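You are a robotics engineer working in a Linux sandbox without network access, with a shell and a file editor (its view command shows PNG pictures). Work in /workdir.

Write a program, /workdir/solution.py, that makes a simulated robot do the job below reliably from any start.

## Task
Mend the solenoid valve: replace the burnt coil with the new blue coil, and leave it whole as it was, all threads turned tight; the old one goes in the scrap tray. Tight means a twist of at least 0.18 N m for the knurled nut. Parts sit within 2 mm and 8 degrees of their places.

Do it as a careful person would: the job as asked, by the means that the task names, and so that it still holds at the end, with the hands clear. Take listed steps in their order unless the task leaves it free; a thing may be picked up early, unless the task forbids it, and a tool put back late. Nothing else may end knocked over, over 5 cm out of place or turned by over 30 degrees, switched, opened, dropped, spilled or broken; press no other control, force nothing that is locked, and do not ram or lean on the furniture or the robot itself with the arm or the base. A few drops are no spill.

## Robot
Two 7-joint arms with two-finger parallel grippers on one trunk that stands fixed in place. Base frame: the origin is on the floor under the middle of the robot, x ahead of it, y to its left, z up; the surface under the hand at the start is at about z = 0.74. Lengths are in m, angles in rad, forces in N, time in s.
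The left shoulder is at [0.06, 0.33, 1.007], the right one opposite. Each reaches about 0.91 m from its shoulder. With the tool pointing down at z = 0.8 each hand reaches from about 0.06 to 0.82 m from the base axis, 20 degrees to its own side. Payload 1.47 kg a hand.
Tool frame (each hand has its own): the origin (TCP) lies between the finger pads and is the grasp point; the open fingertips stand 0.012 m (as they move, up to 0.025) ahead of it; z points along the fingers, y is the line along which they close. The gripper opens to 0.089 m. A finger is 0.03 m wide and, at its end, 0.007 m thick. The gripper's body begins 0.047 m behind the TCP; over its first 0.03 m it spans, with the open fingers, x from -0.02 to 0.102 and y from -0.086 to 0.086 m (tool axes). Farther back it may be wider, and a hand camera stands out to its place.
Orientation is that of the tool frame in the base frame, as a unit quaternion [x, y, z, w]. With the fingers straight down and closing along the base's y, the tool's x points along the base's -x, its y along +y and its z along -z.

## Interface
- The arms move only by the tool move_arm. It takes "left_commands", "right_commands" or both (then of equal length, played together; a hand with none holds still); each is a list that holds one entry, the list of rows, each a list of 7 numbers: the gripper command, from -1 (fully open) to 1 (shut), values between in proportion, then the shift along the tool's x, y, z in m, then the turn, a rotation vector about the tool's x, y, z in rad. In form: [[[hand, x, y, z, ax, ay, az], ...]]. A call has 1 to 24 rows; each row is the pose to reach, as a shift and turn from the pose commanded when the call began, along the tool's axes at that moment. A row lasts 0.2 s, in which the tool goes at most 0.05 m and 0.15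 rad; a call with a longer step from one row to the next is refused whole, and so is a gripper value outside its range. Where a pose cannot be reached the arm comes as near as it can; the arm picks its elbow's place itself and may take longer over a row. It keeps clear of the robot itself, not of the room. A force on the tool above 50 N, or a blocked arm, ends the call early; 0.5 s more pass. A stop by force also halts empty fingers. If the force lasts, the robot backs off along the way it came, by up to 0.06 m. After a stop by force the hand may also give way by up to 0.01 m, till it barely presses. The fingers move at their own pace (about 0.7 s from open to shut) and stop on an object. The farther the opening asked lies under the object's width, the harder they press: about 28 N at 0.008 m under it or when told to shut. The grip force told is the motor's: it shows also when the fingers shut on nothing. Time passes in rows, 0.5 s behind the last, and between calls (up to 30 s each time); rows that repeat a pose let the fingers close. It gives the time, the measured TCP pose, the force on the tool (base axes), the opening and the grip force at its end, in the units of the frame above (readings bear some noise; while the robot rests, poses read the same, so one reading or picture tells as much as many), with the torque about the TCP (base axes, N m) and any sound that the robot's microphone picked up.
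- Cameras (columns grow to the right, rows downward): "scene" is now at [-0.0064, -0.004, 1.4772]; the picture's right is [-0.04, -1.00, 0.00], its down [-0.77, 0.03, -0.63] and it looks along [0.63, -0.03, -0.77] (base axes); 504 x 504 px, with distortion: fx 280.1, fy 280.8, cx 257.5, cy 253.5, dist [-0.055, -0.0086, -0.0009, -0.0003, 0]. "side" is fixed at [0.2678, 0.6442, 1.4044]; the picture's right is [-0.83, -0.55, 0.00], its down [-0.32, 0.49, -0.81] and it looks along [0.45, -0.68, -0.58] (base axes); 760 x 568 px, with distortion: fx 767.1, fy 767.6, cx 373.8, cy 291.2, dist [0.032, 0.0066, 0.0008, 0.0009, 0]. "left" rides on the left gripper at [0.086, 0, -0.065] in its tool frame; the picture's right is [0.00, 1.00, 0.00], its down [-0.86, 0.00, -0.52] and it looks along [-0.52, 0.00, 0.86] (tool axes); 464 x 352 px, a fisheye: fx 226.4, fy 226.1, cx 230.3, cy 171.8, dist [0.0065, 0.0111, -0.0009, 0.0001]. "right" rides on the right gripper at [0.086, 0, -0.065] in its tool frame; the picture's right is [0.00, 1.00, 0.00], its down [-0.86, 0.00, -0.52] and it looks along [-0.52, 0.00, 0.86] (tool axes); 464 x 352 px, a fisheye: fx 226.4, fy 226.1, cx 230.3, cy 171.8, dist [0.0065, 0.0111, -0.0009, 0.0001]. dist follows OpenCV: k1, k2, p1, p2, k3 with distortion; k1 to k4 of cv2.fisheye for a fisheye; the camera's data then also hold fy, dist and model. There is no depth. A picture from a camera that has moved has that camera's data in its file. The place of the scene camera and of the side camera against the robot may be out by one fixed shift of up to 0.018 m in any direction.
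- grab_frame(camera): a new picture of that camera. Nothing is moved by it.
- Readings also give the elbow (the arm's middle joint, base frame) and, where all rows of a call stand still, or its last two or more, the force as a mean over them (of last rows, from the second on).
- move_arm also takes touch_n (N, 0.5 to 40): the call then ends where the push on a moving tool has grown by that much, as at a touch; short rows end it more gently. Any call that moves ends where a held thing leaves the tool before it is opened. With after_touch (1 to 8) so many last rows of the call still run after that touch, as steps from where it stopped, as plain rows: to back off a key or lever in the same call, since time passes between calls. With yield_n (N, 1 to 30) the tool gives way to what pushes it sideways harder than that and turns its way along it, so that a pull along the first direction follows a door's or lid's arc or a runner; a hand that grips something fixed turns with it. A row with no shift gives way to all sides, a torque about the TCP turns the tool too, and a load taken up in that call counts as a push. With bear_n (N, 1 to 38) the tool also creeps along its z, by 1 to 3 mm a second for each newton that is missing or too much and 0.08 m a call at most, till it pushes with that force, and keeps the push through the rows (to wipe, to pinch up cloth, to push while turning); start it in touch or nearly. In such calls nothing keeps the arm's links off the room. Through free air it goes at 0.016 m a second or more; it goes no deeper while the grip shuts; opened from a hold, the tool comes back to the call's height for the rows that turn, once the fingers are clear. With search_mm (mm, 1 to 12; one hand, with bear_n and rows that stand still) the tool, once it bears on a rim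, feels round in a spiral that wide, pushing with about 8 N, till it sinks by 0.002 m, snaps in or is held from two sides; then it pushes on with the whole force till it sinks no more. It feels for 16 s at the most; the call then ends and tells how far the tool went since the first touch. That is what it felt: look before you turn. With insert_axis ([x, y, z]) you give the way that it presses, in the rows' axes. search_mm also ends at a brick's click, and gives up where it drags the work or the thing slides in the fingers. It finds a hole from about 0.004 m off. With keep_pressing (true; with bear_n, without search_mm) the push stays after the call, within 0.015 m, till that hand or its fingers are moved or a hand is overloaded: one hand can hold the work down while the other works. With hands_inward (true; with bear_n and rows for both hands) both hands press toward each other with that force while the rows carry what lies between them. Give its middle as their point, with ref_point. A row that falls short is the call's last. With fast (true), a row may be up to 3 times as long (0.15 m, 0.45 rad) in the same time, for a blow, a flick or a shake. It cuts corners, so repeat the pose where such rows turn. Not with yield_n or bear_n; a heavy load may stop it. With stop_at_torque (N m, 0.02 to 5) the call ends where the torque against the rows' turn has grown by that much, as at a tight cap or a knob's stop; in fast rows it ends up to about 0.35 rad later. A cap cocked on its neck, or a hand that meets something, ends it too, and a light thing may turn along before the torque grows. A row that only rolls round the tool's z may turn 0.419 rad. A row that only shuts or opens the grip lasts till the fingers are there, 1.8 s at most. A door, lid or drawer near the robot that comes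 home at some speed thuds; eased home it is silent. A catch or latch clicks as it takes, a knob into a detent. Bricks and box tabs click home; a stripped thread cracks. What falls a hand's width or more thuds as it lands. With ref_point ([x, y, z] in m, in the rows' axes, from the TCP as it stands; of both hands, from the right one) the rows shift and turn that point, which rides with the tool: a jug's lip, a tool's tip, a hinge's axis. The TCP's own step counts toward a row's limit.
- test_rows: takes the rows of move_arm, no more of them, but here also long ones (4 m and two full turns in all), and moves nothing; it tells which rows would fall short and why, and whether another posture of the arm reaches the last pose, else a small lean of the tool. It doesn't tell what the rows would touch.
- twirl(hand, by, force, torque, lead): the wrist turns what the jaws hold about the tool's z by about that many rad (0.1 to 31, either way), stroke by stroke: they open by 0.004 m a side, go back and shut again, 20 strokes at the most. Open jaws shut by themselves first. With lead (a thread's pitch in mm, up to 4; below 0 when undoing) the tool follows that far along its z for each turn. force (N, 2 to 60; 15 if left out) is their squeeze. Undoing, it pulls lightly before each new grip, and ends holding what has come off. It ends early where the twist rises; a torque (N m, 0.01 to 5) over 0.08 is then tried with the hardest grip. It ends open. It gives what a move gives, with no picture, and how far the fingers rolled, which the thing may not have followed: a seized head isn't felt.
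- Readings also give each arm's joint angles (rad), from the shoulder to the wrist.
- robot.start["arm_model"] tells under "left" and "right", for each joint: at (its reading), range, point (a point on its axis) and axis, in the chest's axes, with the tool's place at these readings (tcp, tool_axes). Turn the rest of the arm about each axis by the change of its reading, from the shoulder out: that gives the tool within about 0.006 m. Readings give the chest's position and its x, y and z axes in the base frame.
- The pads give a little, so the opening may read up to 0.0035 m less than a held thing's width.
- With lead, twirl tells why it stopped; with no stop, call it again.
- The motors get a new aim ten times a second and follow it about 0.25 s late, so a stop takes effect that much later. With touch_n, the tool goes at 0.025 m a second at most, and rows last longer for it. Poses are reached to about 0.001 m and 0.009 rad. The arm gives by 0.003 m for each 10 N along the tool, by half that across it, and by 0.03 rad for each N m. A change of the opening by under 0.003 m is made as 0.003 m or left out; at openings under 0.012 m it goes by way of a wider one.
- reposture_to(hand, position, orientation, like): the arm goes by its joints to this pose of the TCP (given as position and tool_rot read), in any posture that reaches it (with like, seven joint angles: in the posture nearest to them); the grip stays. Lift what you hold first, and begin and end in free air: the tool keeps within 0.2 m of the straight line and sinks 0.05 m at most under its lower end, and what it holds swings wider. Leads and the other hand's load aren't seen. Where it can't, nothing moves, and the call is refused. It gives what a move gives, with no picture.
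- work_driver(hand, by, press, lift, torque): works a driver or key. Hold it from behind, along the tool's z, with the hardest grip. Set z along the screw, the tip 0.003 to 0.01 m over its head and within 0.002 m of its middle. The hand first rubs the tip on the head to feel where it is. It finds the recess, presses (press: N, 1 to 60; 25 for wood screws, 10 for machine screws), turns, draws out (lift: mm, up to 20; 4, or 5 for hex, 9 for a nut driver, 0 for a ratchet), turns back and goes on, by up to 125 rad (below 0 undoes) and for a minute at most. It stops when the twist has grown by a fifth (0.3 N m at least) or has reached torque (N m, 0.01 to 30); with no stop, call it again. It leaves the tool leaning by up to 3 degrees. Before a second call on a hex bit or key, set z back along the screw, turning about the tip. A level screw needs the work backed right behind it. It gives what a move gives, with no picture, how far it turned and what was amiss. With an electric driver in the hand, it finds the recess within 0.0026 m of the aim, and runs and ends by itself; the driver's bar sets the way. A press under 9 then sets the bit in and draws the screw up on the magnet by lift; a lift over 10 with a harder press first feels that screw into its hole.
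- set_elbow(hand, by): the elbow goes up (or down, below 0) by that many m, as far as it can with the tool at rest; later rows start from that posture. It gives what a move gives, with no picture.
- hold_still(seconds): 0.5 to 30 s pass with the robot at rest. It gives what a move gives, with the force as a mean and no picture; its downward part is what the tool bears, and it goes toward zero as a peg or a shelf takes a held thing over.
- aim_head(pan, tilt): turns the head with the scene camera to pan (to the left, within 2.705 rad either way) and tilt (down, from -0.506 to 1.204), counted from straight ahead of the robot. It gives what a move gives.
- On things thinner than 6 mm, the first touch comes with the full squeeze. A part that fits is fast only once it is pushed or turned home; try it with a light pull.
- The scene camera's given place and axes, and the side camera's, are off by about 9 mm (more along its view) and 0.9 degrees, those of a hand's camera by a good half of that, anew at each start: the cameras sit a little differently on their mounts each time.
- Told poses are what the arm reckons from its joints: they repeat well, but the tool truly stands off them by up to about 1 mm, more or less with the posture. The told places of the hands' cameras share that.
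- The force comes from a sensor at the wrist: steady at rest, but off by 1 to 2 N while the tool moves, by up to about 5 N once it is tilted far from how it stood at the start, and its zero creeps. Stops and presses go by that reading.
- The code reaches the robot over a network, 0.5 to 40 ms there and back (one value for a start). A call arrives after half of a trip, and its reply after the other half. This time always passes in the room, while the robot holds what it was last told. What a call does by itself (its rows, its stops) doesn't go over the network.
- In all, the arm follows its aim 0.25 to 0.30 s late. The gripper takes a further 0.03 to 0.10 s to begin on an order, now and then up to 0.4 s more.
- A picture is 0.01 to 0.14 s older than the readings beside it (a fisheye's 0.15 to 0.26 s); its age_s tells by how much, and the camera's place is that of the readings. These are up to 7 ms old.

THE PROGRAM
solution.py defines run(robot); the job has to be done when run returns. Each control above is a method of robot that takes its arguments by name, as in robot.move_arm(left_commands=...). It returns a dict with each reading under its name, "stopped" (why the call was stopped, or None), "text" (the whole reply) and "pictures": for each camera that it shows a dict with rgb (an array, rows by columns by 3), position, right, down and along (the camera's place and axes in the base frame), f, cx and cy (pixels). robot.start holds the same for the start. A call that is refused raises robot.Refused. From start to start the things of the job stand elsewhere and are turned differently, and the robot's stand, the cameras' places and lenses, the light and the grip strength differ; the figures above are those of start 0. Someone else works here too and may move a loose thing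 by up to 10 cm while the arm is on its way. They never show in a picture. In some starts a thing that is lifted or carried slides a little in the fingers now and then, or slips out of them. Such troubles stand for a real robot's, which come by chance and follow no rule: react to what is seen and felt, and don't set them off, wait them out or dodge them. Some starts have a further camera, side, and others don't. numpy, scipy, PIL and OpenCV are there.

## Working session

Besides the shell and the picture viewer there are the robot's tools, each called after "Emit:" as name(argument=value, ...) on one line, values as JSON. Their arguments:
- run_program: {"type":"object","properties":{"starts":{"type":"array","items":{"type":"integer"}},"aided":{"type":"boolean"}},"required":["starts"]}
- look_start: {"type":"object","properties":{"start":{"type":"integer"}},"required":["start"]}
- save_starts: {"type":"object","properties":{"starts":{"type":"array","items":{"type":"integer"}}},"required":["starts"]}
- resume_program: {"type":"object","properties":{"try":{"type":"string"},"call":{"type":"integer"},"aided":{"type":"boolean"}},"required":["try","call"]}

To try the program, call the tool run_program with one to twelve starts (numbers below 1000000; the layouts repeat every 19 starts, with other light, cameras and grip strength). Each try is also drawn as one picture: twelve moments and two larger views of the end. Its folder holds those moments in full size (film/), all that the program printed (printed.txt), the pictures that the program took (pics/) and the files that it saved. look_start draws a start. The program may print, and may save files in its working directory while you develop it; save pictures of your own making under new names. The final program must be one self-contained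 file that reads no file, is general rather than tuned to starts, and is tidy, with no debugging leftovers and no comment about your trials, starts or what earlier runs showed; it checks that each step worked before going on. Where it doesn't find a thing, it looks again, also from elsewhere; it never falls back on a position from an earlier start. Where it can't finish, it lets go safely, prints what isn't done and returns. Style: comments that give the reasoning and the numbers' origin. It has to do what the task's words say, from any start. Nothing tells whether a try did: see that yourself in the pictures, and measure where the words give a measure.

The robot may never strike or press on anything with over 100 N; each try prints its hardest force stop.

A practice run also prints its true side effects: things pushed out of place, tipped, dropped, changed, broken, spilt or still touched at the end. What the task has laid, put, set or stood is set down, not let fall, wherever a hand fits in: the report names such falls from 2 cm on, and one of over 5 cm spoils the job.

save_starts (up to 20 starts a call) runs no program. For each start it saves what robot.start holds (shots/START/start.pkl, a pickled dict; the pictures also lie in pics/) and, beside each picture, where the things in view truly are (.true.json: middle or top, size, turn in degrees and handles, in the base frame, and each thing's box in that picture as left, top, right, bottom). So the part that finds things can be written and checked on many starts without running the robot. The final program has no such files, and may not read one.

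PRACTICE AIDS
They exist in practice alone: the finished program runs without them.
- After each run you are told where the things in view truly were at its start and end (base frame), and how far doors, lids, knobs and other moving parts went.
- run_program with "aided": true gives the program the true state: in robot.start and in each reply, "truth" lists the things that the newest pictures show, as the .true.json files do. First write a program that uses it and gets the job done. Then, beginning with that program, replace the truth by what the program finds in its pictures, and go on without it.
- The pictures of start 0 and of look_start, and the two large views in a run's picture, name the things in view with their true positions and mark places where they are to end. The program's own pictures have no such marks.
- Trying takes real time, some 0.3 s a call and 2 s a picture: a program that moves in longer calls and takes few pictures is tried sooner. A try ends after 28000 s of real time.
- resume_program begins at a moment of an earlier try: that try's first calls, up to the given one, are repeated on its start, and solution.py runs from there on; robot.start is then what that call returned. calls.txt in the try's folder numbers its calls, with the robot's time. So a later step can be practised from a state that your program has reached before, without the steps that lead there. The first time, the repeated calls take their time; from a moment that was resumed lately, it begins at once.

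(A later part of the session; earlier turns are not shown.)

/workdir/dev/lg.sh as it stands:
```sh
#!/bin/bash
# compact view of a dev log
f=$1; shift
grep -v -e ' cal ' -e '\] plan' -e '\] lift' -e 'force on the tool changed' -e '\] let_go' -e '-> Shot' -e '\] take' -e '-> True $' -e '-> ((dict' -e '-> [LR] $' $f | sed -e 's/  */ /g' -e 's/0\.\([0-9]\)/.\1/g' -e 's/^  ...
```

```bash
cd /workdir && ls runs | tail -12; W=200 dev/lg.sh runs/022_start2/dev.txt | grep -n -e HELD -e STOP -e '!!' -e TEXT -e STEP | cut -c1-220 | head -120
```

```text
017_start8
017_start9
018_start0
019_start0
020_start0
021_start0
022_start1
022_start10
022_start2
022_start3
022_start6
022_start9
2:STEP 0 at call 0
11:STEP 1 at call 67
14:STEP 2 at call 71
20:STEP 3 at call 75
30:m brass pic 207 ([ .5271 -.067 .7859] -.1631 .0100 .0000 .0040) -> .87 .72 ([ .5281 -.0683 .7845] -.1631) -> ([ .5281 -.0683 .7845] -.1631) HELD nut [-1.5 0. 29.1] tw 5.7 TRUE [ .2 -.2 28.6] yaw -36.0
33:STEP 4 at call 210
43:m brass pic 345 ([.5241 .0928 .7874] -1.1369 .0100 .0000 .0040) -> .77 .48 ([.5235 .0912 .7894] -1.1369) -> ([.5235 .0912 .7894] -1.1369) HELD nut [ 2. .2 26.5] tw -13.0 TRUE [ .1 .5 28.9] yaw 147.2 t
46:STEP 5 at call 348
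54:m red pic 366 ([.6763 .0144 .8276] 1.5704 .0100 .2094 .0000) -> .57 .49 ([.6768 .0147 .8276] 1.5721) -> ([.6768 .0147 .8276] 1.5721) HELD bridge [ .4 -.2 32.8] tw -89.9 TRUE [ .6 .5 32.9] yaw 9.0 tilt
59:m red pic 375 ([.5028 .1992 .7858] -.1728 .0100 .2094 .0040) -> .52 .57 ([.5026 .1992 .7818] -.1712) -> ([.5026 .1992 .7818] -.1712) HELD bridge [ .4 0. 36.8] tw -89.8 TRUE [ .7 .6 37.1] yaw 9.0 tilt 
62:STEP 6 at call 378
70:m green pic 399 ([ .6766 -.0215 .8226] .0089 .0100 .0000 .0000) -> .33 .34 ([ .6769 -.0204 .8226] .0089) -> ([ .6769 -.0204 .8226] .0089) HELD seal ring [ .2 -.2 26.7] tw 6.1 TRUE [-.4 -.4 26.8] yaw -
75:m green pic 408 ([.5148 .0005 .7849] -.0027 .0100 .0000 .0040) -> .43 .36 ([.5147 .0012 .7861] -.0027) -> ([.5147 .0012 .7861] -.0027) HELD seal ring [ .8 .1 25.5] tw 6.1 TRUE [-.4 -.2 27.1] yaw -3.7 
78:STEP 7 at call 411
86:m brown pic 430 ([ .6769 -.0196 .7806] 3.1412 .0100 .2094 .0000) -> .45 .18 None -> None HELD burnt coil [-.1 -.1 48.2] tw -12.0 TRUE [-1.1 -1.1 48.8] yaw -12.0 tilt 0
91:m brown pic 439 ([ .5689 -.242 .7899] 2.7974 .0100 .2094 .0040) -> .39 .32 ([ .5698 -.2468 .785 ] 2.8848) -> ([ .5698 -.2468 .785 ] 2.8848) HELD burnt coil [-4.9 -.1 53.1] tw -115.0 TRUE [-.2 -1. 49.1
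94:STEP 8 at call 442
105:m blue pic 464 ([ .6952 -.1632 .7406] -.7139 .0100 .2094 .0000) -> .65 .54 ([ .6956 -.1634 .7406] -.6596) -> ([ .6956 -.1634 .7406] -.6596) HELD new coil [ .3 .2 47.5] tw -118.0 TRUE [ .6 -.3 48.1] ya
109:m blue pic 471 ([ .6766 -.0196 .8552] 3.1286 .0100 .2094 .0040) -> .56 .46 ([ .6767 -.0197 .8554] 3.2003) -> ([ .6767 -.0197 .8554] 3.2003) HELD new coil [ .1 .3 47.3] tw -113.9 TRUE [-1.2 -.6 47.7] y
112:m blue pic 478 ([ .6764 -.0197 .8092] 3.1338 .0100 .2094 .0040) -> .57 .47 ([ .6759 -.0194 .8095] 3.1268) -> ([ .6759 -.0194 .8095] 3.1268) HELD new coil [ .6 -0. 47. ] tw -114.3 TRUE [-.9 -.1 48.5] y
115:m blue pic 481 ([ .675 -.0206 .8559] 3.1169 .0100 .2094 .0040) -> .57 .46 ([ .6753 -.0212 .8554] 3.1168) -> ([ .6753 -.0212 .8554] 3.1168) HELD new coil [-.1 .1 47.5] tw -114.3 TRUE [-1.6 -.4 47.9] ya
118:m blue pic 488 ([ .6765 -.0195 .7933] 3.1268 .0100 .2094 .0040) -> .49 .33 ([ .6761 -.0195 .7939] 3.1115) -> ([ .6761 -.0195 .7939] 3.1115) HELD new coil [ .1 -.2 46.9] tw -115.1 TRUE [-1.2 -.4 47.8] 
121:m blue pic 491 ([ .6763 -.0202 .8563] 3.1115 .0100 .2094 .0040) -> .60 .47 ([ .6768 -.0212 .8552] 3.0975) -> ([ .6768 -.0212 .8552] 3.0975) HELD new coil [-1. -.1 47.9] tw -115.9 TRUE [-1.4 -.7 48.2] 
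124:m blue pic 498 ([ .6769 -.0206 .7879] 3.1236 .0100 .2094 .0040) -> .40 .30 ([ .6776 -.0221 .7881] 3.0125) -> ([ .6776 -.0221 .7881] 3.0125) HELD new coil [-2.7 -.2 47.8] tw -122.3 TRUE [-.8 -.5 47.9] 
127:m blue pic 501 ([ .6767 -.0217 .8552] 3.0125 .0100 .2094 .0040) -> .57 .48 ([ .6758 -.0198 .8555] 3.1464) -> ([ .6758 -.0198 .8555] 3.1464) HELD new coil [-.5 -.1 47.5] tw -114.6 TRUE [-1.1 -.8 48. ] 
130:m blue pic 508 ([ .6765 -.0203 .7884] 3.1247 .0100 .2094 .0040) -> .41 .31 ([ .6764 -.0199 .7889] 3.1003) -> ([ .6764 -.0199 .7889] 3.1003) HELD new coil [-.1 -.1 47. ] tw -116.0 TRUE [-.9 -.3 47.9] y
132:!! Mishap the new coil does not go onto the stem
138:m blue pic 518 ([ .4553 -.0832 .7848] 3.2108 .0100 .2094 .0040) -> .71 .56 ([ .4562 -.0848 .7831] 3.1035) -> ([ .4562 -.0848 .7831] 3.1035) HELD new coil [-2.1 -.2 48.7] tw -122.2 TRUE [-1. -.3 47.8] 
151:m blue pic 542 ([ .4544 -.0838 .7406] 3.1136 .0100 .2094 .0000) -> .73 .55 ([ .4543 -.0838 .7406] 3.1456) -> ([ .4543 -.0838 .7406] 3.1456) HELD new coil [-.1 -0. 48. ] tw -119.9 TRUE [-1.2 -.5 48.6] 
155:m blue pic 548 ([ .677 -.0211 .8548] 3.1260 .0100 .2094 .0040) -> .54 .40 ([ .6786 -.0231 .853 ] 3.2057) -> ([ .6786 -.0231 .853 ] 3.2057) HELD new coil [-2.6 .3 49.8] tw -115.3 TRUE [-1.2 -.1 48.8] y
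158:m blue pic 555 ([ .6775 -.0211 .7946] 3.1247 .0100 .2094 .0040) -> .48 .36 ([ .677 -.0209 .7943] 3.0299) -> ([ .677 -.0209 .7943] 3.0299) HELD new coil [-2.3 -.1 5.1] tw -12.7 TRUE [-1.9 -.5 5.4] yaw 
161:m blue pic 558 ([ .6762 -.0201 .8564] 3.0310 .0100 .2094 .0040) -> .57 .37 ([ .6772 -.0217 .8535] 3.0816) -> ([ .6772 -.0217 .8535] 3.0816) HELD new coil [-4.2 .2 53. ] tw -117.8 TRUE [-2.1 .2 5.5] ya
164:m blue pic 565 ([ .6779 -.022 .8059] 3.1344 .0100 .2094 .0040) -> .50 .26 ([ .6782 -.0234 .8068] 3.0588) -> ([ .6782 -.0234 .8068] 3.0588) HELD new coil [-5.6 -.2 52.2] tw -122.2 TRUE [-2.2 -.3 49.9] 
167:m blue pic 568 ([ .677 -.022 .8561] 3.0571 .0100 .2094 .0040) -> .48 .27 ([ .6773 -.0222 .856 ] 3.1094) -> ([ .6773 -.0222 .856 ] 3.1094) HELD new coil [-5.9 0. 52.3] tw -119.2 TRUE [-2.7 -.4 5.3] yaw
170:m blue pic 572 ([ .6774 -.0218 .8119] 3.1283 .0100 .2094 .0040) -> .48 .30 ([ .6758 -.0185 .8116] 3.1739) -> ([ .6758 -.0185 .8116] 3.1739) HELD new coil [-2.3 .2 52.6] tw -116.6 TRUE [-2.8 -.5 5.2] y
173:m blue pic 575 ([ .6739 -.0179 .8553] 3.1739 .0100 .2094 .0040) -> .47 .25 ([ .676 -.0217 .8547] 3.1587) -> ([ .676 -.0217 .8547] 3.1587) HELD new coil [-6.6 .3 53.2] tw -117.4 TRUE [-3.8 0. 5.9] yaw 
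176:m blue pic 582 ([ .6771 -.0214 .8135] 3.1281 .0100 .2094 .0040) -> .48 .27 ([ .675 -.0184 .8123] 3.1800) -> ([ .675 -.0184 .8123] 3.1800) HELD new coil [-3. -.2 54.4] tw -114.5 TRUE [-3.3 .1 5.7] yaw 
178:!! Mishap the new coil does not go onto the stem
184:m blue pic 592 ([ .4531 -.0817 .7866] 3.2400 .0100 .2094 .0040) -> .56 .33 ([ .4544 -.0832 .7872] 2.9583) -> ([ .4544 -.0832 .7872] 2.9583) HELD new coil [-5. .2 53.8] tw -13.6 TRUE [-3.6 -.2 52. ] ya
197:m blue pic 616 ([ .4517 -.0826 .7406] 2.8947 .0100 .2094 .0000) -> .73 .54 ([ .4518 -.0833 .7406] 2.9230) -> ([ .4518 -.0833 .7406] 2.9230) HELD new coil [-.1 0. 48.3] tw -132.1 TRUE [ .1 -.3 48.9] ya
200:STOP 618 stopped in row 3 (right hand): the held thing left the tool; the commanded pose is now the measured one
201:!! Mishap the new coil slipped out of the fingers
215:m blue pic 644 ([ .4901 -.1516 .7406] 1.5606 .0100 .2094 .0000) -> .65 .46 ([ .4913 -.1517 .7406] 1.6116) -> ([ .4913 -.1517 .7406] 1.6116) HELD new coil [ 1.6 .1 47.6] tw -87.8 TRUE [ 1.3 -.1 48.2] y
219:m blue pic 650 ([ .6769 -.0207 .8551] 3.1266 .0100 .2094 .0040) -> .63 .39 ([ .6765 -.0221 .855 ] 3.3346) -> ([ .6765 -.0221 .855 ] 3.3346) HELD new coil [ .2 -.2 47.7] tw -75.9 TRUE [-.1 -.2 47.7] ya
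222:m blue pic 657 ([ .6761 -.0207 .7884] 3.1330 .0100 .2094 .0040) -> .44 .25 ([ .6771 -.018 .7899] 2.9540) -> ([ .6771 -.018 .7899] 2.9540) HELD new coil [ 3. .1 46.2] tw -86.1 TRUE [ .3 0. 48.1] yaw -8
225:m blue pic 660 ([ .6769 -.0173 .857 ] 2.9540 .0100 .2094 .0040) -> .60 .42 ([ .6759 -.0204 .8556] 3.1520) -> ([ .6759 -.0204 .8556] 3.1520) HELD new coil [-.2 -0. 47.6] tw -74.8 TRUE [ .7 .1 48.2] yaw
228:m blue pic 667 ([ .6763 -.0208 .7884] 3.1307 .0100 .2094 .0040) -> .45 .32 ([ .676 -.0216 .7875] 2.8666) -> ([ .676 -.0216 .7875] 2.8666) HELD new coil [-1. -.1 48.5] tw -89.9 TRUE [-.2 -.1 48. ] yaw 
231:m blue pic 670 ([ .675 -.0212 .8552] 2.8594 .0100 .2094 .0040) -> .60 .40 ([ .6754 -.0205 .8561] 3.2110) -> ([ .6754 -.0205 .8561] 3.2110) HELD new coil [-.2 0. 47.6] tw -69.8 TRUE [ .4 -.3 48.7] yaw 
234:m blue pic 677 ([ .6761 -.0208 .8004] 3.1366 .0100 .2094 .0040) -> .59 .37 ([ .6761 -.0207 .8003] 2.9138) -> ([ .6761 -.0207 .8003] 2.9138) HELD new coil [-.2 -0. 47.7] tw -82.5 TRUE [ .3 -.2 48. ] ya
237:m blue pic 680 ([ .6752 -.0201 .8557] 2.9138 .0100 .2094 .0040) -> .59 .34 ([ .6757 -.0198 .8561] 3.1234) -> ([ .6757 -.0198 .8561] 3.1234) HELD new coil [ .3 .4 47.3] tw -7.5 TRUE [ .1 .9 48.4] yaw -
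240:m blue pic 687 ([ .6767 -.0207 .7887] 3.1306 .0100 .2094 .0040) -> .44 .27 ([ .676 -.0216 .7877] 2.9282) -> ([ .676 -.0216 .7877] 2.9282) HELD new coil [-.8 -0. 48.3] tw -82.1 TRUE [ .6 -.4 48. ] yaw 
242:!! Mishap the new coil does not go onto the stem
248:m blue pic 697 ([ .4529 -.0819 .7872] 3.7122 .0100 .2094 .0040) -> .65 .56 ([ .4527 -.0806 .7874] 3.5753) -> ([ .4527 -.0806 .7874] 3.5753) HELD new coil [ .5 .4 48.1] tw -9.0 TRUE [ .2 -.7 47.5] yaw 
261:m blue pic 721 ([ .4528 -.0795 .7406] 3.5601 .0100 .2094 .0000) -> .71 .49 ([ .4529 -.079 .7406] 3.6012) -> ([ .4529 -.079 .7406] 3.6012) HELD new coil [ .3 -.1 48.4] tw -113.5 TRUE [-1.3 -.4 49. ] ya
265:m blue pic 727 ([ .6753 -.0206 .8552] 3.1339 .0100 .2094 .0040) -> .64 .46 ([ .6753 -.0196 .8561] 3.2150) -> ([ .6753 -.0196 .8561] 3.2150) HELD new coil [ 1.2 .2 47.5] tw -108.9 TRUE [-.3 -.2 48.6] y
268:m blue pic 734 ([ .676 -.0189 .8032] 3.1329 .0100 .2094 .0040) -> .60 .43 ([ .6763 -.0206 .8021] 3.1082) -> ([ .6763 -.0206 .8021] 3.1082) HELD new coil [-.6 -.1 48.6] tw -11.3 TRUE [-.7 .1 48.7] yaw 
271:m blue pic 737 ([ .6766 -.0218 .8547] 3.1082 .0100 .2094 .0040) -> .59 .35 ([ .6768 -.0223 .8544] 3.0931) -> ([ .6768 -.0223 .8544] 3.0931) HELD new coil [-1.1 -0. 48.9] tw -111.2 TRUE [-.4 -.2 49.3] 
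274:m blue pic 744 ([ .6766 -.0211 .792 ] 3.1319 .0100 .2094 .0040) -> .53 .30 ([ .6751 -.0186 .7942] 3.1689) -> ([ .6751 -.0186 .7942] 3.1689) HELD new coil [ 1.8 -.5 46.7] tw -109.1 TRUE [-1.4 -.2 48.9]
277:m blue pic 747 ([ .6743 -.0177 .8583] 3.1689 .0100 .2094 .0040) -> .57 .26 ([ .6746 -.0185 .8578] 3.1541) -> ([ .6746 -.0185 .8578] 3.1541) HELD new coil [ 1. -.5 47.2] tw -109.9 TRUE [-1. -.3 49. ] y
280:m blue pic 754 ([ .6756 -.0194 .7893] 3.1352 .0100 .2094 .0040) -> .49 .31 ([ .6756 -.019 .7898] 3.1324) -> ([ .6756 -.019 .7898] 3.1324) HELD new coil [ 1.4 -.4 46.7] tw -11.1 TRUE [-.3 0. 48.5] yaw 
283:m blue pic 757 ([ .676 -.0203 .8557] 3.1224 .0100 .2094 .0040) -> .52 .28 ([ .6758 -.0217 .8552] 3.0829) -> ([ .6758 -.0217 .8552] 3.0829) HELD new coil [ .1 -1. 47.2] tw -112.3 TRUE [-.9 -.7 48.4] ya
286:m blue pic 764 ([ .6759 -.0202 .7886] 3.1289 .0100 .2094 .0040) -> .42 .33 ([ .6761 -.0197 .7884] 3.1255) -> ([ .6761 -.0197 .7884] 3.1255) HELD new coil [ .6 -.7 47.4] tw -112.5 TRUE [-1. -.9 48.8] y
288:!! Mishap the new coil does not go onto the stem
294:m blue pic 774 ([ .4561 -.0837 .7863] 3.2737 .0100 .2094 .0040) -> .72 .56 ([ .4578 -.0852 .784 ] 3.2242) -> ([ .4578 -.0852 .784 ] 3.2242) HELD new coil [-1.6 .1 49.7] tw -115.4 TRUE [-.1 -.6 48.7] y
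307:m blue pic 798 ([ .4564 -.0839 .7406] 3.2285 .0100 .2094 .0000) -> .69 .52 ([ .4559 -.0833 .7406] 3.2806) -> ([ .4559 -.0833 .7406] 3.2806) HELD new coil [ .7 -0. 48. ] tw -112.0 TRUE [-.3 -0. 48.6] y
311:m blue pic 804 ([ .6761 -.0189 .8567] 3.1324 .0100 .2094 .0040) -> .59 .45 ([ .6759 -.0187 .8569] 3.2089) -> ([ .6759 -.0187 .8569] 3.2089) HELD new coil [ .9 -.2 47.8] tw -107.7 TRUE [-.6 -.1 48.7] y
314:m blue pic 809 ([ .6764 -.0196 .7883] 3.1273 .0100 .2094 .0040) -> .50 .31 ([ .6759 -.0197 .789 ] 3.0411) -> ([ .6759 -.0197 .789 ] 3.0411) HELD new coil [ 1. -.7 47.1] tw -112.6 TRUE [-.1 -.5 48.1] y
317:m blue pic 812 ([ .6753 -.02 .856 ] 3.0411 .0100 .2094 .0040) -> .57 .32 ([ .676 -.0215 .8557] 3.0628) -> ([ .676 -.0215 .8557] 3.0628) HELD new coil [-.6 -.5 47.4] tw -111.4 TRUE [-.9 -.1 48.1] yaw -
321:STEP 9 at call 820
332:m green pic 842 ([.5151 .0007 .7406] -.0027 .0100 .0000 .0000) -> .74 .42 ([.5148 .0014 .7406] -.0027) -> ([.5148 .0014 .7406] -.0027) HELD seal ring [ .5 0. 25.3] tw 49.9 TRUE [ 0. -.1 25.4] yaw -4.9
336:m green pic 848 ([ .6765 -.0205 .8558] -.1719 .0100 .0000 .0040) -> .14 .26 None -> None HELD seal ring [ .5 0. 25.3] tw 49.9 TRUE [-.2 .2 25.6] yaw -4.3 tilt 1
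340:STEP 10 at call 857
351:m red pic 881 ([.5024 .199 .7406] -.1750 .0100 .2094 .0000) -> .85 .64 ([.5029 .1995 .7406] -.1812) -> ([.5029 .1995 .7406] -.1812) HELD bridge [-.5 .3 33.1] tw -9.4 TRUE [ 0. .1 33.2] yaw 9.0 tilt 0
355:m red pic 887 ([.6762 .0141 .8546] 1.5697 .0100 .2094 .0040) -> .79 .50 ([.6759 .0141 .8548] 1.5700) -> ([.6759 .0141 .8548] 1.5700) HELD bridge [-.8 .3 32.9] tw -9.4 TRUE [-.6 -.6 33.2] yaw 89.7 tilt
359:STEP 11 at call 896
370:m brass pic 920 ([ .5274 -.0666 .7406] -.1631 .0100 .0000 .0000) -> .89 .59 ([ .5275 -.0664 .7406] -.1631) -> ([ .5275 -.0664 .7406] -.1631) HELD nut [-.4 -.2 28.6] tw 5.2 TRUE [-1.2 -0. 29.2] yaw -36
374:STOP 922 stopped in row 3 (right hand): the held thing left the tool; the commanded pose is now the measured one
375:!! Mishap the nut slipped out of the fingers
388:m brass pic 945 ([ .5179 -.0742 .7406] -.1631 .0100 .0000 .0000) -> .88 .69 ([ .5187 -.0751 .7406] -.1631) -> ([ .5187 -.0751 .7406] -.1631) HELD nut [-.4 -0. 27.2] tw 5.7 TRUE [-.5 .3 27.8] yaw -71.0
393:m brass pic 951 ([ .6755 -.0199 .8561] -.0003 .0100 .0000 .0040) -> .81 .46 ([ .6754 -.0201 .8558] -.0003) -> ([ .6754 -.0201 .8558] -.0003) HELD nut [-.5 -.3 27.5] tw 5.7 TRUE [-.2 -.5 28.3] yaw -71.
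395:STOP 1036 stopped in row 10 (right hand): the torque grew by the amount asked; the commanded pose is now the measured on
397:STEP 12 at call 1038
408:m brass pic 1061 ([.5245 .0931 .7406] -1.1369 .0100 .0000 .0000) -> .85 .52 ([.5249 .0933 .7406] -1.1369) -> ([.5249 .0933 .7406] -1.1369) HELD nut [-.5 -.1 28.3] tw -124.9 TRUE [-1.1 .2 28.9] yaw 152
412:STOP 1063 stopped in row 3 (left hand): the held thing left the tool; the commanded pose is now the measured one
413:!! Mishap the nut slipped out of the fingers
427:m brass pic 1087 ([.5579 .0979 .7406] -1.1441 .0100 .0000 .0000) -> .53 .24 ([.5583 .0961 .7406] -1.1441) -> ([.5583 .0961 .7406] -1.1441) HELD nut [ 1.6 -.7 28.2] tw -135.2 TRUE [-3.2 .3 28.8] yaw -1
429:STOP 1088 stopped in row 1 (left hand): the held thing left the tool; the commanded pose is now the measured one
430:!! Mishap the nut slipped out of the fingers
443:m brass pic 1110 ([.5573 .0965 .7406] -1.1369 .0100 .0000 .0000) -> .49 .32 ([.5584 .0994 .7406] -1.1369) -> ([.5584 .0994 .7406] -1.1369) HELD nut [-2.8 .1 27.7] tw -135.2 TRUE [-2.4 .3 28.3] yaw -10
448:m brass pic 1116 ([.6771 .0515 .8557] -.0916 .0100 .0000 .0040) -> .56 .42 ([.6785 .0498 .858 ] -.0916) -> ([.6785 .0498 .858 ] -.0916) HELD nut [-.7 .1 25.4] tw -135.2 TRUE [-2.6 .5 28.4] yaw -107.9 
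451:m brass pic 1123 ([.6763 .051 .844 ] -.0826 .0100 .0000 .0040) -> .56 .44 ([.6767 .0504 .8449] -.0826) -> ([.6767 .0504 .8449] -.0826) HELD nut [ .1 .2 24.5] tw -135.2 TRUE [-3. -.2 28.4] yaw -107.5 t
454:m brass pic 1126 ([.6768 .0504 .8561] -.0826 .0100 .0000 .0040) -> .55 .43 ([.6784 .0486 .8583] -.0826) -> ([.6784 .0486 .8583] -.0826) HELD nut [ 2.4 .1 22.2] tw -135.2 TRUE [-3.1 -.2 28.5] yaw -107.
457:m brass pic 1133 ([.6773 .0508 .8468] -.0916 .0100 .0000 .0040) -> .53 .45 ([.6769 .0512 .8471] -.0916) -> ([.6769 .0512 .8471] -.0916) HELD nut [ 1.8 .2 21.9] tw -135.2 TRUE [-2.9 -0. 28. ] yaw -106.
460:m brass pic 1136 ([.6763 .0511 .8559] -.0916 .0100 .0000 .0040) -> .52 .43 ([.6765 .0508 .8562] -.0916) -> ([.6765 .0508 .8562] -.0916) HELD nut [ 2.2 .2 21.6] tw -135.2 TRUE [-3.3 .2 27.8] yaw -106.9
463:m brass pic 1143 ([.6774 .0507 .8466] -.0915 .0100 .0000 .0040) -> .51 .41 ([.6766 .0519 .8464] -.0915) -> ([.6766 .0519 .8464] -.0915) HELD nut [ .9 .1 21.8] tw -135.2 TRUE [-3.2 .1 27.2] yaw -106.9 
466:m brass pic 1146 ([.6764 .0524 .8556] -.0916 .0100 .0000 .0040) -> .51 .43 ([.677 .0516 .8565] -.0916) -> ([.677 .0516 .8565] -.0916) HELD nut [ 1.9 .1 2.9] tw -135.2 TRUE [-4. .4 27.4] yaw -106.9 til
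469:m brass pic 1153 ([.6775 .052 .8468] -.0853 .0100 .0000 .0040) -> .52 .47 ([.6776 .0518 .8472] -.0853) -> ([.6776 .0518 .8472] -.0853) HELD nut [ 2.1 .2 2.5] tw -135.2 TRUE [-3.3 .2 26.7] yaw -106.3 t
471:!! Mishap the nut does not go onto the stem
477:m brass pic 1163 ([.5248 .0918 .7855] -1.2307 .0100 .0000 .0040) -> .36 .31 ([.5223 .0872 .7889] -1.2307) -> ([.5223 .0872 .7889] -1.2307) HELD nut [ 7.4 .6 17.1] tw -135.2 TRUE [-3.6 .5 27. ] yaw -10
490:m brass pic 1188 ([.5256 .0941 .7406] -1.2307 .0100 .0000 .0000) -> .49 .33 ([.5273 .0972 .7406] -1.2307) -> ([.5273 .0972 .7406] -1.2307) HELD nut [-4.5 .1 28.4] tw -13.5 TRUE [-4.1 .3 29. ] yaw -101
495:m brass pic 1194 ([.6775 .0517 .8555] -.0117 .0100 .0000 .0040) -> .57 .44 ([.6777 .0514 .8561] -.0117) -> ([.6777 .0514 .8561] -.0117) HELD nut [-4.1 .1 27.8] tw -13.5 TRUE [-4.4 -.4 28.9] yaw -10.8 
497:STOP 1200 stopped in row 4 (left hand): the torque grew by the amount asked; the commanded pose is now the measured one
498:STOP 1210 stopped in row 2 (left hand): the force on the tool passed its limit at 50 N (the readings are from after the 
499:!! Mishap the left arm was stopped: stopped in row 2 (left hand): the force on the tool passed its limit at 50 N (the readings are from after the stop); the commanded pose is now the measured one
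513:!! Stuck the nut is out of reach
```

```bash
cd /workdir && for s in 1 3 6 9 10; do echo == $s; W=200 dev/lg.sh runs/022_start$s/dev.txt | grep -e HELD -e STOP -e '!!' -e TEXT | sed -e 's/.*HELD/HELD/' | cut -c1-150 | head -60; done
```

```text
== 1
HELD nut [ 2.2 .2 26.1] tw -13.3 TRUE [ .3 .5 28.9] yaw 142.8 tilt 
HELD nut [ 1.9 .2 26.2] tw -13.3 TRUE [-.8 -0. 29.1] yaw -142.2 til
HELD bridge [ .3 .1 33.7] tw -89.8 TRUE [ .4 -.1 35. ] yaw 89.7 tilt 
HELD bridge [ .4 -0. 33.6] tw -89.4 TRUE [ .4 -.1 34.1] yaw 9.2 tilt 
HELD bridge [-.7 0. 33.4] tw -89.5 TRUE [-1.1 .4 33.7] yaw 89.8 tilt
HELD bridge [-.8 .1 33.2] tw -89.8 TRUE [-.8 -.1 34.3] yaw 89.9 tilt 0
HELD bridge [-.8 -.1 33.1] tw -89.4 TRUE [-.6 .5 33.4] yaw 9.0 
HELD bridge [-.8 -.3 32.9] tw -88.9 TRUE [-.7 .7 33.9] yaw 89.9 til
!! Stuck the bridge is out of reach
== 3
!! Stuck no burnt coil was seen on the valve
== 6
HELD nut [ 2.9 0. 25.1] tw -13.3 TRUE [-.1 -.2 28.9] yaw 142.2 ti
HELD nut [-1.2 .3 29.1] tw -13.3 TRUE [ .5 .3 28.9] yaw -142.6 ti
HELD bridge [-.2 .1 32.5] tw -9.0 TRUE [ .1 .5 32.1] yaw 9.4 tilt 0
HELD bridge [ .2 .1 32.1] tw -89.6 TRUE [ 0. -.6 32.3] yaw 89.9 til
HELD seal ring [ .2 .3 25.4] tw -79.9 TRUE [ .4 .5 25. ] yaw -169
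HELD seal ring [-1.3 -0. 26.8] tw -79.9 TRUE [ .6 -.2 24.9] yaw -
HELD burnt coil [ 0. -.2 48.2] tw 87.9 TRUE [-.2 .1 48.3] yaw 99.
HELD burnt coil [ .5 .1 48.7] tw 82.8 TRUE [-.2 -0. 48.3] yaw
HELD new coil [-4.3 .2 47.9] tw -133.8 TRUE [-4.7 -.7 48. ] yaw -1
HELD new coil [-4.6 -.4 48. ] tw -137.6 TRUE [-4. -.3 47.8] yaw -13
HELD new coil [-.1 .1 47.7] tw 145.2 TRUE [-.4 -.3 47.9] yaw
HELD new coil [-1. .4 48.4] tw 144.2 TRUE [ 0. .5 47.6] yaw 143
HELD seal ring [ .9 0. 25.6] tw -74.7 TRUE [ .4 .1 25.2] yaw -163.9
HELD seal ring [-2.6 .3 29.2] tw -74.7 TRUE [ .3 .1 25.3] yaw -163.9 
HELD bridge [-.4 .2 32.9] tw -89.8 TRUE [ .1 .5 32.5] yaw 89.8 tilt
HELD bridge [-.6 0. 32.6] tw -89.8 TRUE [-0. .2 33.5] yaw 89.9 tilt 
HELD nut [ .8 0. 28.3] tw -13.0 TRUE [ 1.3 -.1 28.4] yaw 142.4 ti
HELD nut [-.4 .2 29.1] tw -13.0 TRUE [ .9 .2 27.9] yaw 139.8 tilt 0
STOP 612 stopped in row 8 (left hand): the torque grew by the amount asked; the commanded pose is now the measured one
STOP 694 stopped in row 6 (left hand): the torque grew by the amount asked; the commanded pose is now the measured one
HELD nut [ 0. .2 28.1] tw -125.8 TRUE [ .1 -.1 28.3] yaw -137.7 til
HELD nut [-.9 0. 28.3] tw -125.8 TRUE [-.2 .1 28.6] yaw -138.2 tilt 1
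STOP 812 stopped in row 2 (left hand): the torque grew by the amount asked; the commanded pose is now the measured one
!! Mishap the nut does not get tight
== 9
HELD nut [ 1.8 .2 26.4] tw -129.8 TRUE [-1. -.1 29. ] yaw 15.1 til
HELD nut [ .3 .2 27.7] tw -129.8 TRUE [ .2 .6 29.6] yaw -142.1 ti
HELD bridge [ .4 .1 33.8] tw -9.5 TRUE [ .5 -.1 33.6] yaw 89.9 tilt
STOP 369 stopped in row 2 (left hand): the held thing left the tool; the commanded pose is now the measured one
!! Mishap the bridge slipped out of the fingers
!! Stuck the seal ring is out of reach
== 10
STOP 205 stopped in row 6 (left hand): the held thing left the tool; the commanded pose is now the measured one
TEXT 205 heard: thud
!! Mishap the nut slipped out of the fingers
HELD nut [ 1.9 -.1 26.7] tw -13.3 TRUE [ .1 -.2 28.9] yaw -144
!! Stuck the bridge is out of reach
```

```bash
cd /workdir && sed -i 's#s/0\\.\\(\[0-9\]\\)/.\\1/g#s/\\b0\\.\\([0-9]\\)/.\\1/g#' dev/lg.sh && cat dev/lg.sh | tail -1; ls runs/022_start10 | head -30; grep -n -e 'plan' -e 'fetch' -e 'STEP' -A1 runs/022_start10/dev.txt | tail -22 | cut -c1-200; grep -n 'HELD' runs/022_start2/dev.txt | sed -e 's/.*HELD/HELD/' | sed -n '8,22p;62,72p'
```

```text
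grep -v -e ' cal ' -e '\] plan' -e '\] lift' -e 'force on the tool changed' -e '\] let_go' -e '-> Shot' -e '\] take' -e '-> True $' -e '-> ((dict' -e '-> [LR] $' $f | sed -e 's/  */ /g' -e 's/\b0\.\([0-9]\)/.\1/g' -e 's/^ //' | awk '/^->/{printf " %s",$0; next} {printf "\n%s",$0}' | cut -c1-${W:-230}
calls.txt
dev.txt
film
film.png
pics
printed.txt
shots.pkl
solution.py
state_207.pkl
state_346.pkl
state_78.pkl
1:STEP 0 at call 0
2-[0 t0] survey
--
35:STEP 1 at call 67
36-[67 t80] find_tray
--
39:STEP 2 at call 71
40-[71 t85] find_new_coil
--
47:STEP 3 at call 78
48-[78 t91] unscrew L nut
--
65:STEP 4 at call 207
66-[207 t277] unscrew L nut
--
88:STEP 5 at call 346
89-[346 t471] remove bridge
90: [346 t471] fetch bridge (L) [0.395  0.285  0.7398]
91:  [346 t471] plan bridge (L) [0.395  0.285  0.7398] None
92:  [346 t471] plan bridge (L R) [ 0.4475 -0.      0.7398] tilts=[ 0.      0.1745 -0.1745  0.3491 -0.3491  0.5236]
93-  !! Stuck the bridge is out of reach
HELD burnt coil [-4.9 -0.1 53.1] tw -115.0 TRUE [-0.2 -1.  49.1] yaw -120.3 tilt 0
HELD new coil [ 0.3  0.2 47.5] tw -118.0 TRUE [ 0.6 -0.3 48.1] yaw -120.2 tilt 0
HELD new coil [ 0.1  0.3 47.3] tw -113.9 TRUE [-1.2 -0.6 47.7] yaw -120.2 tilt 0
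HELD new coil [ 0.6 -0.  47. ] tw -114.3 TRUE [-0.9 -0.1 48.5] yaw -120.4 tilt 0
HELD new coil [-0.1  0.1 47.5] tw -114.3 TRUE [-1.6 -0.4 47.9] yaw -119.8 tilt 0
HELD new coil [ 0.1 -0.2 46.9] tw -115.1 TRUE [-1.2 -0.4 47.8] yaw -120.4 tilt 1
HELD new coil [-1.  -0.1 47.9] tw -115.9 TRUE [-1.4 -0.7 48.2] yaw -120.4 tilt 1
HELD new coil [-2.7 -0.2 47.8] tw -122.3 TRUE [-0.8 -0.5 47.9] yaw -119.9 tilt 2
HELD new coil [-0.5 -0.1 47.5] tw -114.6 TRUE [-1.1 -0.8 48. ] yaw -119.9 tilt 0
HELD new coil [-0.1 -0.1 47. ] tw -116.0 TRUE [-0.9 -0.3 47.9] yaw -119.7 tilt 1
HELD new coil [-2.1 -0.2 48.7] tw -122.2 TRUE [-1.  -0.3 47.8] yaw -120.0 tilt 2
HELD new coil [-0.1 -0.  48. ] tw -119.9 TRUE [-1.2 -0.5 48.6] yaw -120.1 tilt 0
HELD new coil [-2.6  0.3 49.8] tw -115.3 TRUE [-1.2 -0.1 48.8] yaw -120.0 tilt 1
HELD new coil [-2.3 -0.1 50.1] tw -120.7 TRUE [-1.9 -0.5 50.4] yaw -121.3 tilt 1
HELD new coil [-4.2  0.2 53. ] tw -117.8 TRUE [-2.1  0.2 50.5] yaw -121.4 tilt 1
HELD nut [ 1.6 -0.7 28.2] tw -135.2 TRUE [-3.2  0.3 28.8] yaw -102.6 tilt 180
HELD nut [-2.8  0.1 27.7] tw -135.2 TRUE [-2.4  0.3 28.3] yaw -107.0 tilt 180
HELD nut [-0.7  0.1 25.4] tw -135.2 TRUE [-2.6  0.5 28.4] yaw -107.9 tilt 180
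HELD nut [ 0.1  0.2 24.5] tw -135.2 TRUE [-3.  -0.2 28.4] yaw -107.5 tilt 179
HELD nut [ 2.4  0.1 22.2] tw -135.2 TRUE [-3.1 -0.2 28.5] yaw -107.5 tilt 180
HELD nut [ 1.8  0.2 21.9] tw -135.2 TRUE [-2.9 -0.  28. ] yaw -106.9 tilt 178
HELD nut [ 2.2  0.2 21.6] tw -135.2 TRUE [-3.3  0.2 27.8] yaw -106.9 tilt 178
HELD nut [ 0.9  0.1 21.8] tw -135.2 TRUE [-3.2  0.1 27.2] yaw -106.9 tilt 176
HELD nut [ 1.9  0.1 20.9] tw -135.2 TRUE [-4.   0.4 27.4] yaw -106.9 tilt 176
HELD nut [ 2.1  0.2 20.5] tw -135.2 TRUE [-3.3  0.2 26.7] yaw -106.3 tilt 176
HELD nut [ 7.4  0.6 17.1] tw -135.2 TRUE [-3.6  0.5 27. ] yaw -106.7 tilt 175
```

```bash
cd /workdir && cat dev/ov.py; ls runs/022_start2/pics | sed -n '1,5p'; ls runs/022_start2/*.* ; sed -n '915,925p' runs/022_start2/calls.txt | cut -c1-250
```

```text
import sys,pickle; sys.path.insert(0,'/workdir/src'); sys.path.insert(0,'/workdir/dev')
from a_vision import *; from sheet import sheet
PARTS={'brass':NUT,'green':RING,'red':BRIDGE,'blue':NEW_COIL,'brown':OLD_COIL}
def shot(e): return Shot(e['lens'],np.float32(e['gain']),e['position'],e['axes'])
def tile(e,res=None,size=300,half=None):
    sh=shot(e); part=PARTS[e['colour']]; res=res or e['result']; foot,yaw=res or e['args'][:2]
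    uv=sh.pixels(part.outline(sh,foot,yaw)[0]); c=(uv.max(0)+uv.min(0))/2; h=half or max(np.ptp(uv,axis=0))/2*1.35
    k=size/(2*h); M=np.array([[k,0,size/2-k*c[0]],[0,k,size/2-k*c[1]]])
    im=cv2.warpAffine(np.clip(sh.rgb*1.5,0,255).astype(np.uint8),M,(size,size),flags=cv2.INTER_CUBIC)
    for p in uv*k+M[:,2]: cv2.circle(im,tuple(np.rint(p).astype(int)),1,(255,255,255) if res else (255,0,255),-1)
    return im
if __name__=='__main__':
    S=pickle.load(open(sys.argv[1]+'/shots.pkl','rb'))
    if len(sys.argv)>2: S=[e for e in S if e['n'] in map(int,sys.argv[2:])]
    sheet([tile(e) for e in S],6,'/tmp/s1.png',labels=[e['n'] for e in S])
000_left.json
000_left.png
000_right.json
000_right.png
000_scene.json
runs/022_start2/calls.txt
runs/022_start2/dev.txt
runs/022_start2/film.png
runs/022_start2/printed.txt
runs/022_start2/shots.pkl
runs/022_start2/solution.py
runs/022_start2/state_1038.pkl
runs/022_start2/state_210.pkl
runs/022_start2/state_348.pkl
runs/022_start2/state_378.pkl
runs/022_start2/state_411.pkl
runs/022_start2/state_442.pkl
runs/022_start2/state_75.pkl
runs/022_start2/state_820.pkl
runs/022_start2/state_857.pkl
runs/022_start2/state_896.pkl
915 1183.8 s move_arm
916 1185.0 s move_arm
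917 1186.2 s move_arm
918 1187.5 s move_arm
919 1188.5 s move_arm
920 1188.5 s grab_frame
921 1189.8 s move_arm
922 1191.2 s move_arm
923 1192.0 s move_arm
924 1194.2 s move_arm
925 1195.3 s move_arm
```

```bash
cd /workdir && python3 dev/ov.py runs/022_start2 920 945 951 1061 1087 1110 1116 1123 464 471 498 650 657 660 842 848 430 439; grep -n 'm brass' runs/022_start2/dev.txt | sed -n '12,24p' | cut -c1-170
```

```text
729:    m brass pic 1044 ([0.525  0.0938 0.7406] -1.1369 0.0250 3.1416) -> 0.91 0.78 ([0.5248 0.0942 0.7406] -1.1369)
735:    m brass pic 1049 ([0.5248 0.0942 0.7406] -1.1369 0.0080 0.1396) -> 0.79 0.69 ([0.5245 0.0931 0.7406] -1.1369)
741:    m brass pic 1061 ([0.5245 0.0931 0.7406] -1.1369 0.0100 0.0000 0.0000) -> 0.85 0.52 ([0.5249 0.0933 0.7406] -1.1369)
758:    m brass pic 1068 ([0.5575 0.1    0.7406] -1.1369 0.0250 3.1416) -> 0.83 0.59 ([0.5588 0.1011 0.7406] -1.1369)
759:    m brass pic 1071 ([0.56   0.1025 0.7406] -1.1369 0.0250 3.1416) -> 0.92 0.75 ([0.5591 0.1012 0.7406] -1.1369)
765:    m brass pic 1076 ([0.5591 0.1012 0.7406] -1.1369 0.0080 0.1396) -> 0.74 0.52 ([0.558  0.0979 0.7406] -1.1369)
771:    m brass pic 1087 ([0.5579 0.0979 0.7406] -1.1441 0.0100 0.0000 0.0000) -> 0.53 0.24 ([0.5583 0.0961 0.7406] -1.1441)
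784:    m brass pic 1094 ([0.5575 0.1    0.7406] -1.1369 0.0250 3.1416) -> 0.93 0.69 ([0.5585 0.0997 0.7406] -1.1369)
790:    m brass pic 1099 ([0.5585 0.0997 0.7406] -1.1369 0.0080 0.1396) -> 0.71 0.51 ([0.5572 0.0966 0.7406] -1.1369)
796:    m brass pic 1110 ([0.5573 0.0965 0.7406] -1.1369 0.0100 0.0000 0.0000) -> 0.49 0.32 ([0.5584 0.0994 0.7406] -1.1369)
805:    m brass pic 1116 ([0.6771 0.0515 0.8557] -0.0916 0.0100 0.0000 0.0040) -> 0.56 0.42 ([0.6785 0.0498 0.858 ] -0.0916)
811:    m brass pic 1123 ([0.6763 0.051  0.844 ] -0.0826 0.0100 0.0000 0.0040) -> 0.56 0.44 ([0.6767 0.0504 0.8449] -0.0826)
816:    m brass pic 1126 ([0.6768 0.0504 0.8561] -0.0826 0.0100 0.0000 0.0040) -> 0.55 0.43 ([0.6784 0.0486 0.8583] -0.0826)
```

View /tmp/s1.png

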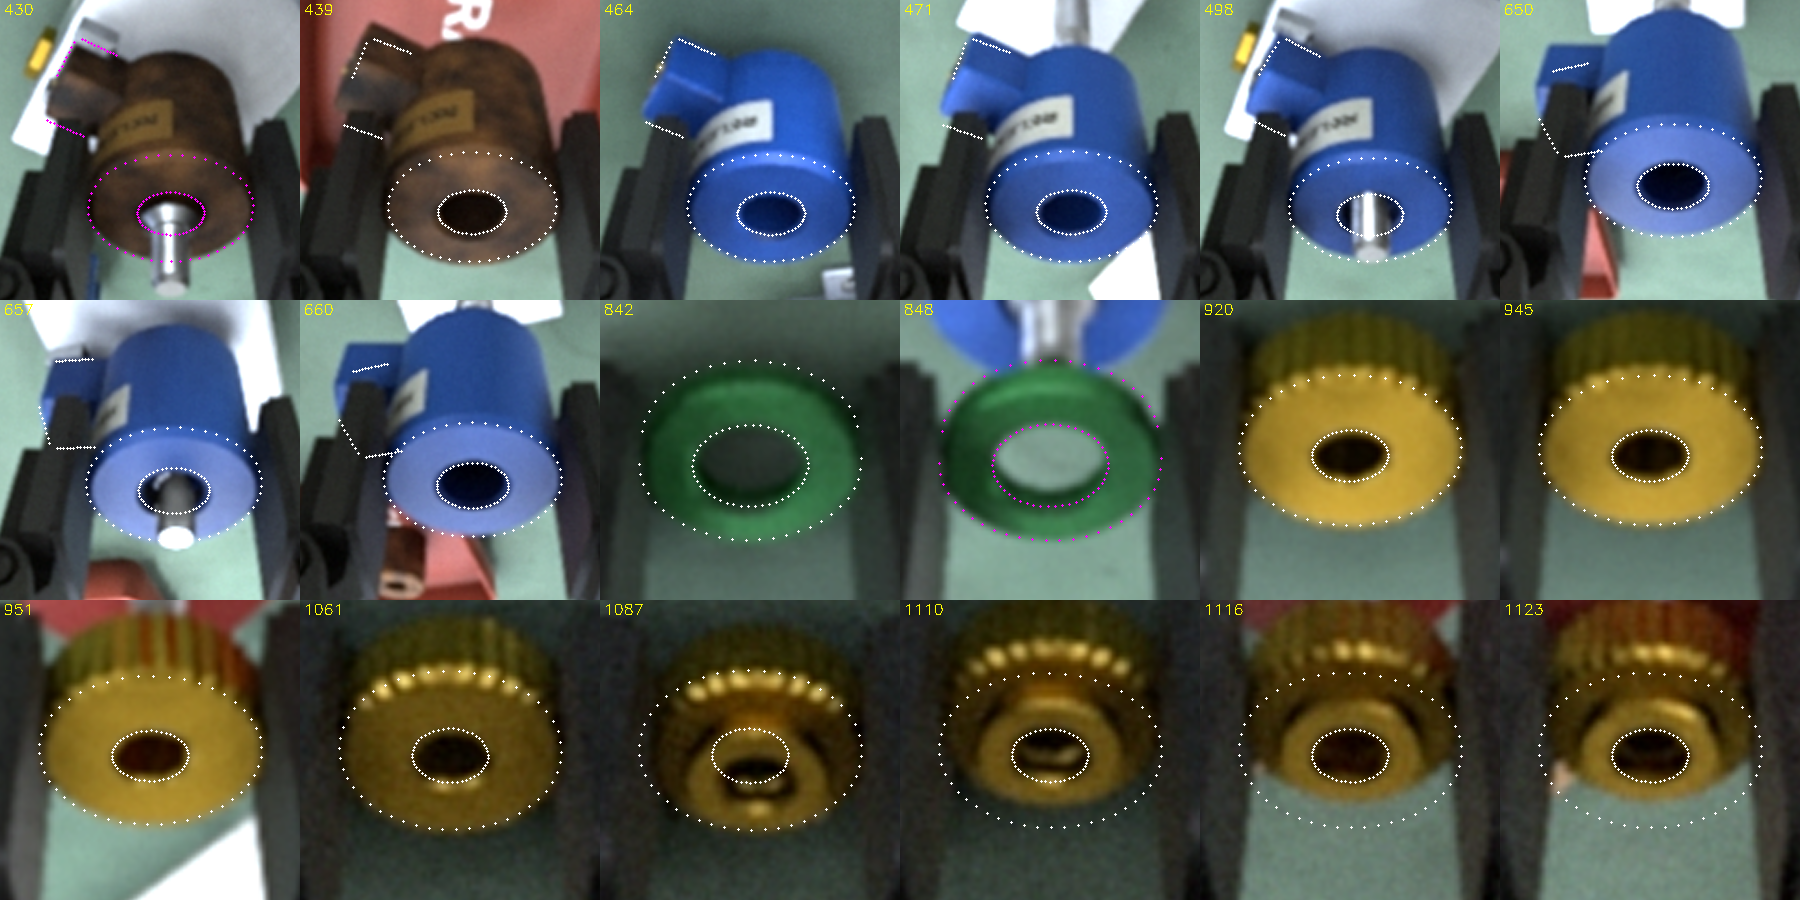

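```bash
cd /workdir && grep -n 'rise' -A1 runs/022_start2/dev.txt | grep -e '->' | sed -n '19,50p' | cut -c1-120; echo; tail -12 runs/022_start3/dev.txt | cut -c1-200; ls runs/022_start3/pics/*.png | head -30 | tr '\n' ' '; cat dev/sheet.py dev/mont.py dev/data.py
```

```text
231-   -> False [ 0.6766 -0.0206  0.903 ] F [ 0.5 -0.1 -1.7] q2 0.234
242-   -> False [ 0.6757 -0.0193  0.9035] F [ 0.5 -0.1 -2.1] q2 0.241
253-   -> False [ 0.676  -0.0198  0.9033] F [ 0.1  0.2 -2.2] q2 0.237
257-  -> False [ 0.6758 -0.02    0.9236] F [ 0.4  0.5 -1.5] q2 0.237
268-     -> False [ 0.4548 -0.0835  0.8213] F [-0.3  0.1 -0.2] q2 0.36
282-     -> False [ 0.4541 -0.0841  0.789 ] F [ 0.1  0.1 -0.3] q2 0.337
290-     -> False [ 0.4547 -0.0836  0.8035] F [ 0.2  0.  -1.9] q2 0.349
303-   -> False [ 0.6753 -0.0178  0.9061] F [ 0.1  0.3 -1.9] q2 0.281
314-   -> False [ 0.6745 -0.0165  0.9082] F [-0.1  0.2 -1.8] q2 0.286
325-   -> False [ 0.6733 -0.016   0.9084] F [-0.2  0.3 -1.6] q2 0.291
336-   -> False [ 0.6723 -0.0148  0.9086] F [ 0.3  0.  -2. ] q2 0.29
340-  -> False [ 0.6723 -0.0146  0.9282] F [-0.1  0.2 -1.8] q2 0.288
351-     -> False [ 0.4521 -0.0786  0.8293] F [ 0.2  0.  -0.5] q2 0.415
365-     -> False [ 0.452  -0.0836  0.7889] F [0.  0.  0.1] q2 0.379
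373-     -> False [ 0.4511 -0.0828  0.8034] F [ 0.1  0.3 -2.1] q2 0.4
380-  -> False [ 0.45   -0.0829  0.9534] F [ 0.   0.  -0.5] q2 0.435
394-     -> False [ 0.49   -0.152   0.7893] F [-0.1  0.3 -0.5] q2 0.169
402-     -> False [ 0.4902 -0.1523  0.8027] F [ 0.1  0.2 -2.3] q2 0.171
415-   -> False [ 0.6759 -0.0201  0.9033] F [ 0.3  0.3 -2. ] q2 0.302
426-   -> False [ 0.6753 -0.0202  0.9037] F [ 0.2  0.2 -2. ] q2 0.293
437-   -> False [ 0.6755 -0.02    0.903 ] F [ 0.4  0.5 -2.1] q2 0.278
448-   -> False [ 0.6752 -0.0205  0.9029] F [-0.2  0.3 -1.9] q2 0.274
452-  -> False [ 0.6752 -0.0205  0.9228] F [-0.1  0.1 -2. ] q2 0.272
463-     -> False [ 0.4531 -0.0808  0.8213] F [ 0.1  0.3 -0.5] q2 0.464
477-     -> False [ 0.4523 -0.0794  0.7889] F [ 0.1  0.2 -0.4] q2 0.457
485-     -> False [ 0.4526 -0.0792  0.8034] F [ 0.1  0.3 -2.1] q2 0.471
498-   -> False [ 0.6767 -0.0216  0.903 ] F [-0.2  0.4 -2.3] q2 0.325
509-   -> False [ 0.6754 -0.0191  0.9047] F [-0.2  0.2 -2.3] q2 0.323
520-   -> False [ 0.6764 -0.0213  0.9029] F [ 0.   0.2 -2.5] q2 0.319
531-   -> False [ 0.6774 -0.0198  0.9023] F [ 0.1  0.2 -2.2] q2 0.323
535-  -> False [ 0.6771 -0.0202  0.9226] F [ 0.3  0.2 -2. ] q2 0.321
546-     -> False [ 0.4568 -0.0834  0.8214] F [-0.1  0.2 -0.6] q2 0.459

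  cal 3 6
  cal 4 8
  cal 5 10
  cal 6 12
  cal 7 14
  cal 8 16
  -> ((dict [0.5738 0.0649 0.9598]) (dict [0.5758 0.0635 0.8946]) (dict [0.5748 0.0633 0.8942]) (dict [0.5749 0.065  0.8942]) (dict [0.5749 0.065  0.8944]) (dict [0.5752 0.0653 0.9593])) 
 [67 t82] map_valve (Shot Shot Shot Shot Shot Shot) [0.5762 0.0289 0.     0.576  0.1008 0.    ]
  !! Stuck no burnt coil was seen on the valve
[67 t82] back_off
 [68 t82] rise 0.0400 8
  -> False [0.5747 0.0656 0.9389] F [ 0.5 -0.2  0.2] q2 0.22
runs/022_start3/pics/000_left.png runs/022_start3/pics/000_right.png runs/022_start3/pics/000_scene.png runs/022_start3/pics/000_side.png runs/022_start3/pics/003_scene.png runs/022_start3/pics/004_scene.png runs/022_start3/pics/008_left.png runs/022_start3/pics/011_left.png runs/022_start3/pics/015_left.png runs/022_start3/pics/018_left.png runs/022_start3/pics/022_left.png runs/022_start3/pics/026_left.png runs/022_start3/pics/030_left.png runs/022_start3/pics/033_left.png runs/022_start3/pics/053_right.png runs/022_start3/pics/056_right.png runs/022_start3/pics/060_right.png runs/022_start3/pics/063_right.png runs/022_start3/pics/067_right.png runs/022_start3/pics/071_right.png runs/022_start3/pics/075_right.png runs/022_start3/pics/078_right.png import numpy as np, cv2
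def sheet(ims, cols, path, scale=1.0, labels=None):
    ims = [cv2.resize(i if i.ndim == 3 else np.dstack([i]*3), None, fx=scale, fy=scale, interpolation=cv2.INTER_AREA if scale < 1 else cv2.INTER_CUBIC) for i in ims]
    h = max(i.shape[0] for i in ims); w = max(i.shape[1] for i in ims)
    W = np.zeros((h * ((len(ims) + cols - 1) // cols), w * cols, 3), np.uint8)
    for k, i in enumerate(ims):
        i = np.ascontiguousarray(i)
        if labels is not None: cv2.putText(i, str(labels[k]), (3, 14), 0, 0.5, (255, 255, 0), 1)
        W[h * (k // cols):h * (k // cols) + i.shape[0], w * (k % cols):w * (k % cols) + i.shape[1]] = i
    cv2.imwrite(path, W[:, :, ::-1])
import sys
from PIL import Image
# usage: mont.py out cols scale [crop l,t,r,b] files...
out, cols, sc = sys.argv[1], int(sys.argv[2]), float(sys.argv[3])
fs = sys.argv[4:]
crop = None
if ',' in fs[0]:
    crop = tuple(int(x) for x in fs[0].split(',')); fs = fs[1:]
ims = [Image.open(f).convert('RGB') for f in fs]
if crop: ims = [i.crop(crop) for i in ims]
ims = [i.resize((int(i.width*sc), int(i.height*sc)), Image.BICUBIC) for i in ims]
w = max(i.width for i in ims); h = max(i.height for i in ims)
W = Image.new('RGB', (w*cols, h*((len(ims)+cols-1)//cols)))
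for k, i in enumerate(ims): W.paste(i, (w*(k % cols), h*(k//cols)))
W.save(out)
import pickle, glob, numpy as np
def survey():
    out = {}
    for f in glob.glob('/workdir/runs/01[67]_start*/log.pkl'):
        out[int(f.split('start')[1].split('/')[0])] = pickle.load(open(f, 'rb'))
    return dict(sorted(out.items()))
def things(log):
    T = {}
    for e in log:
        for t in e['truth']: T[t['name']] = t
    return T
```

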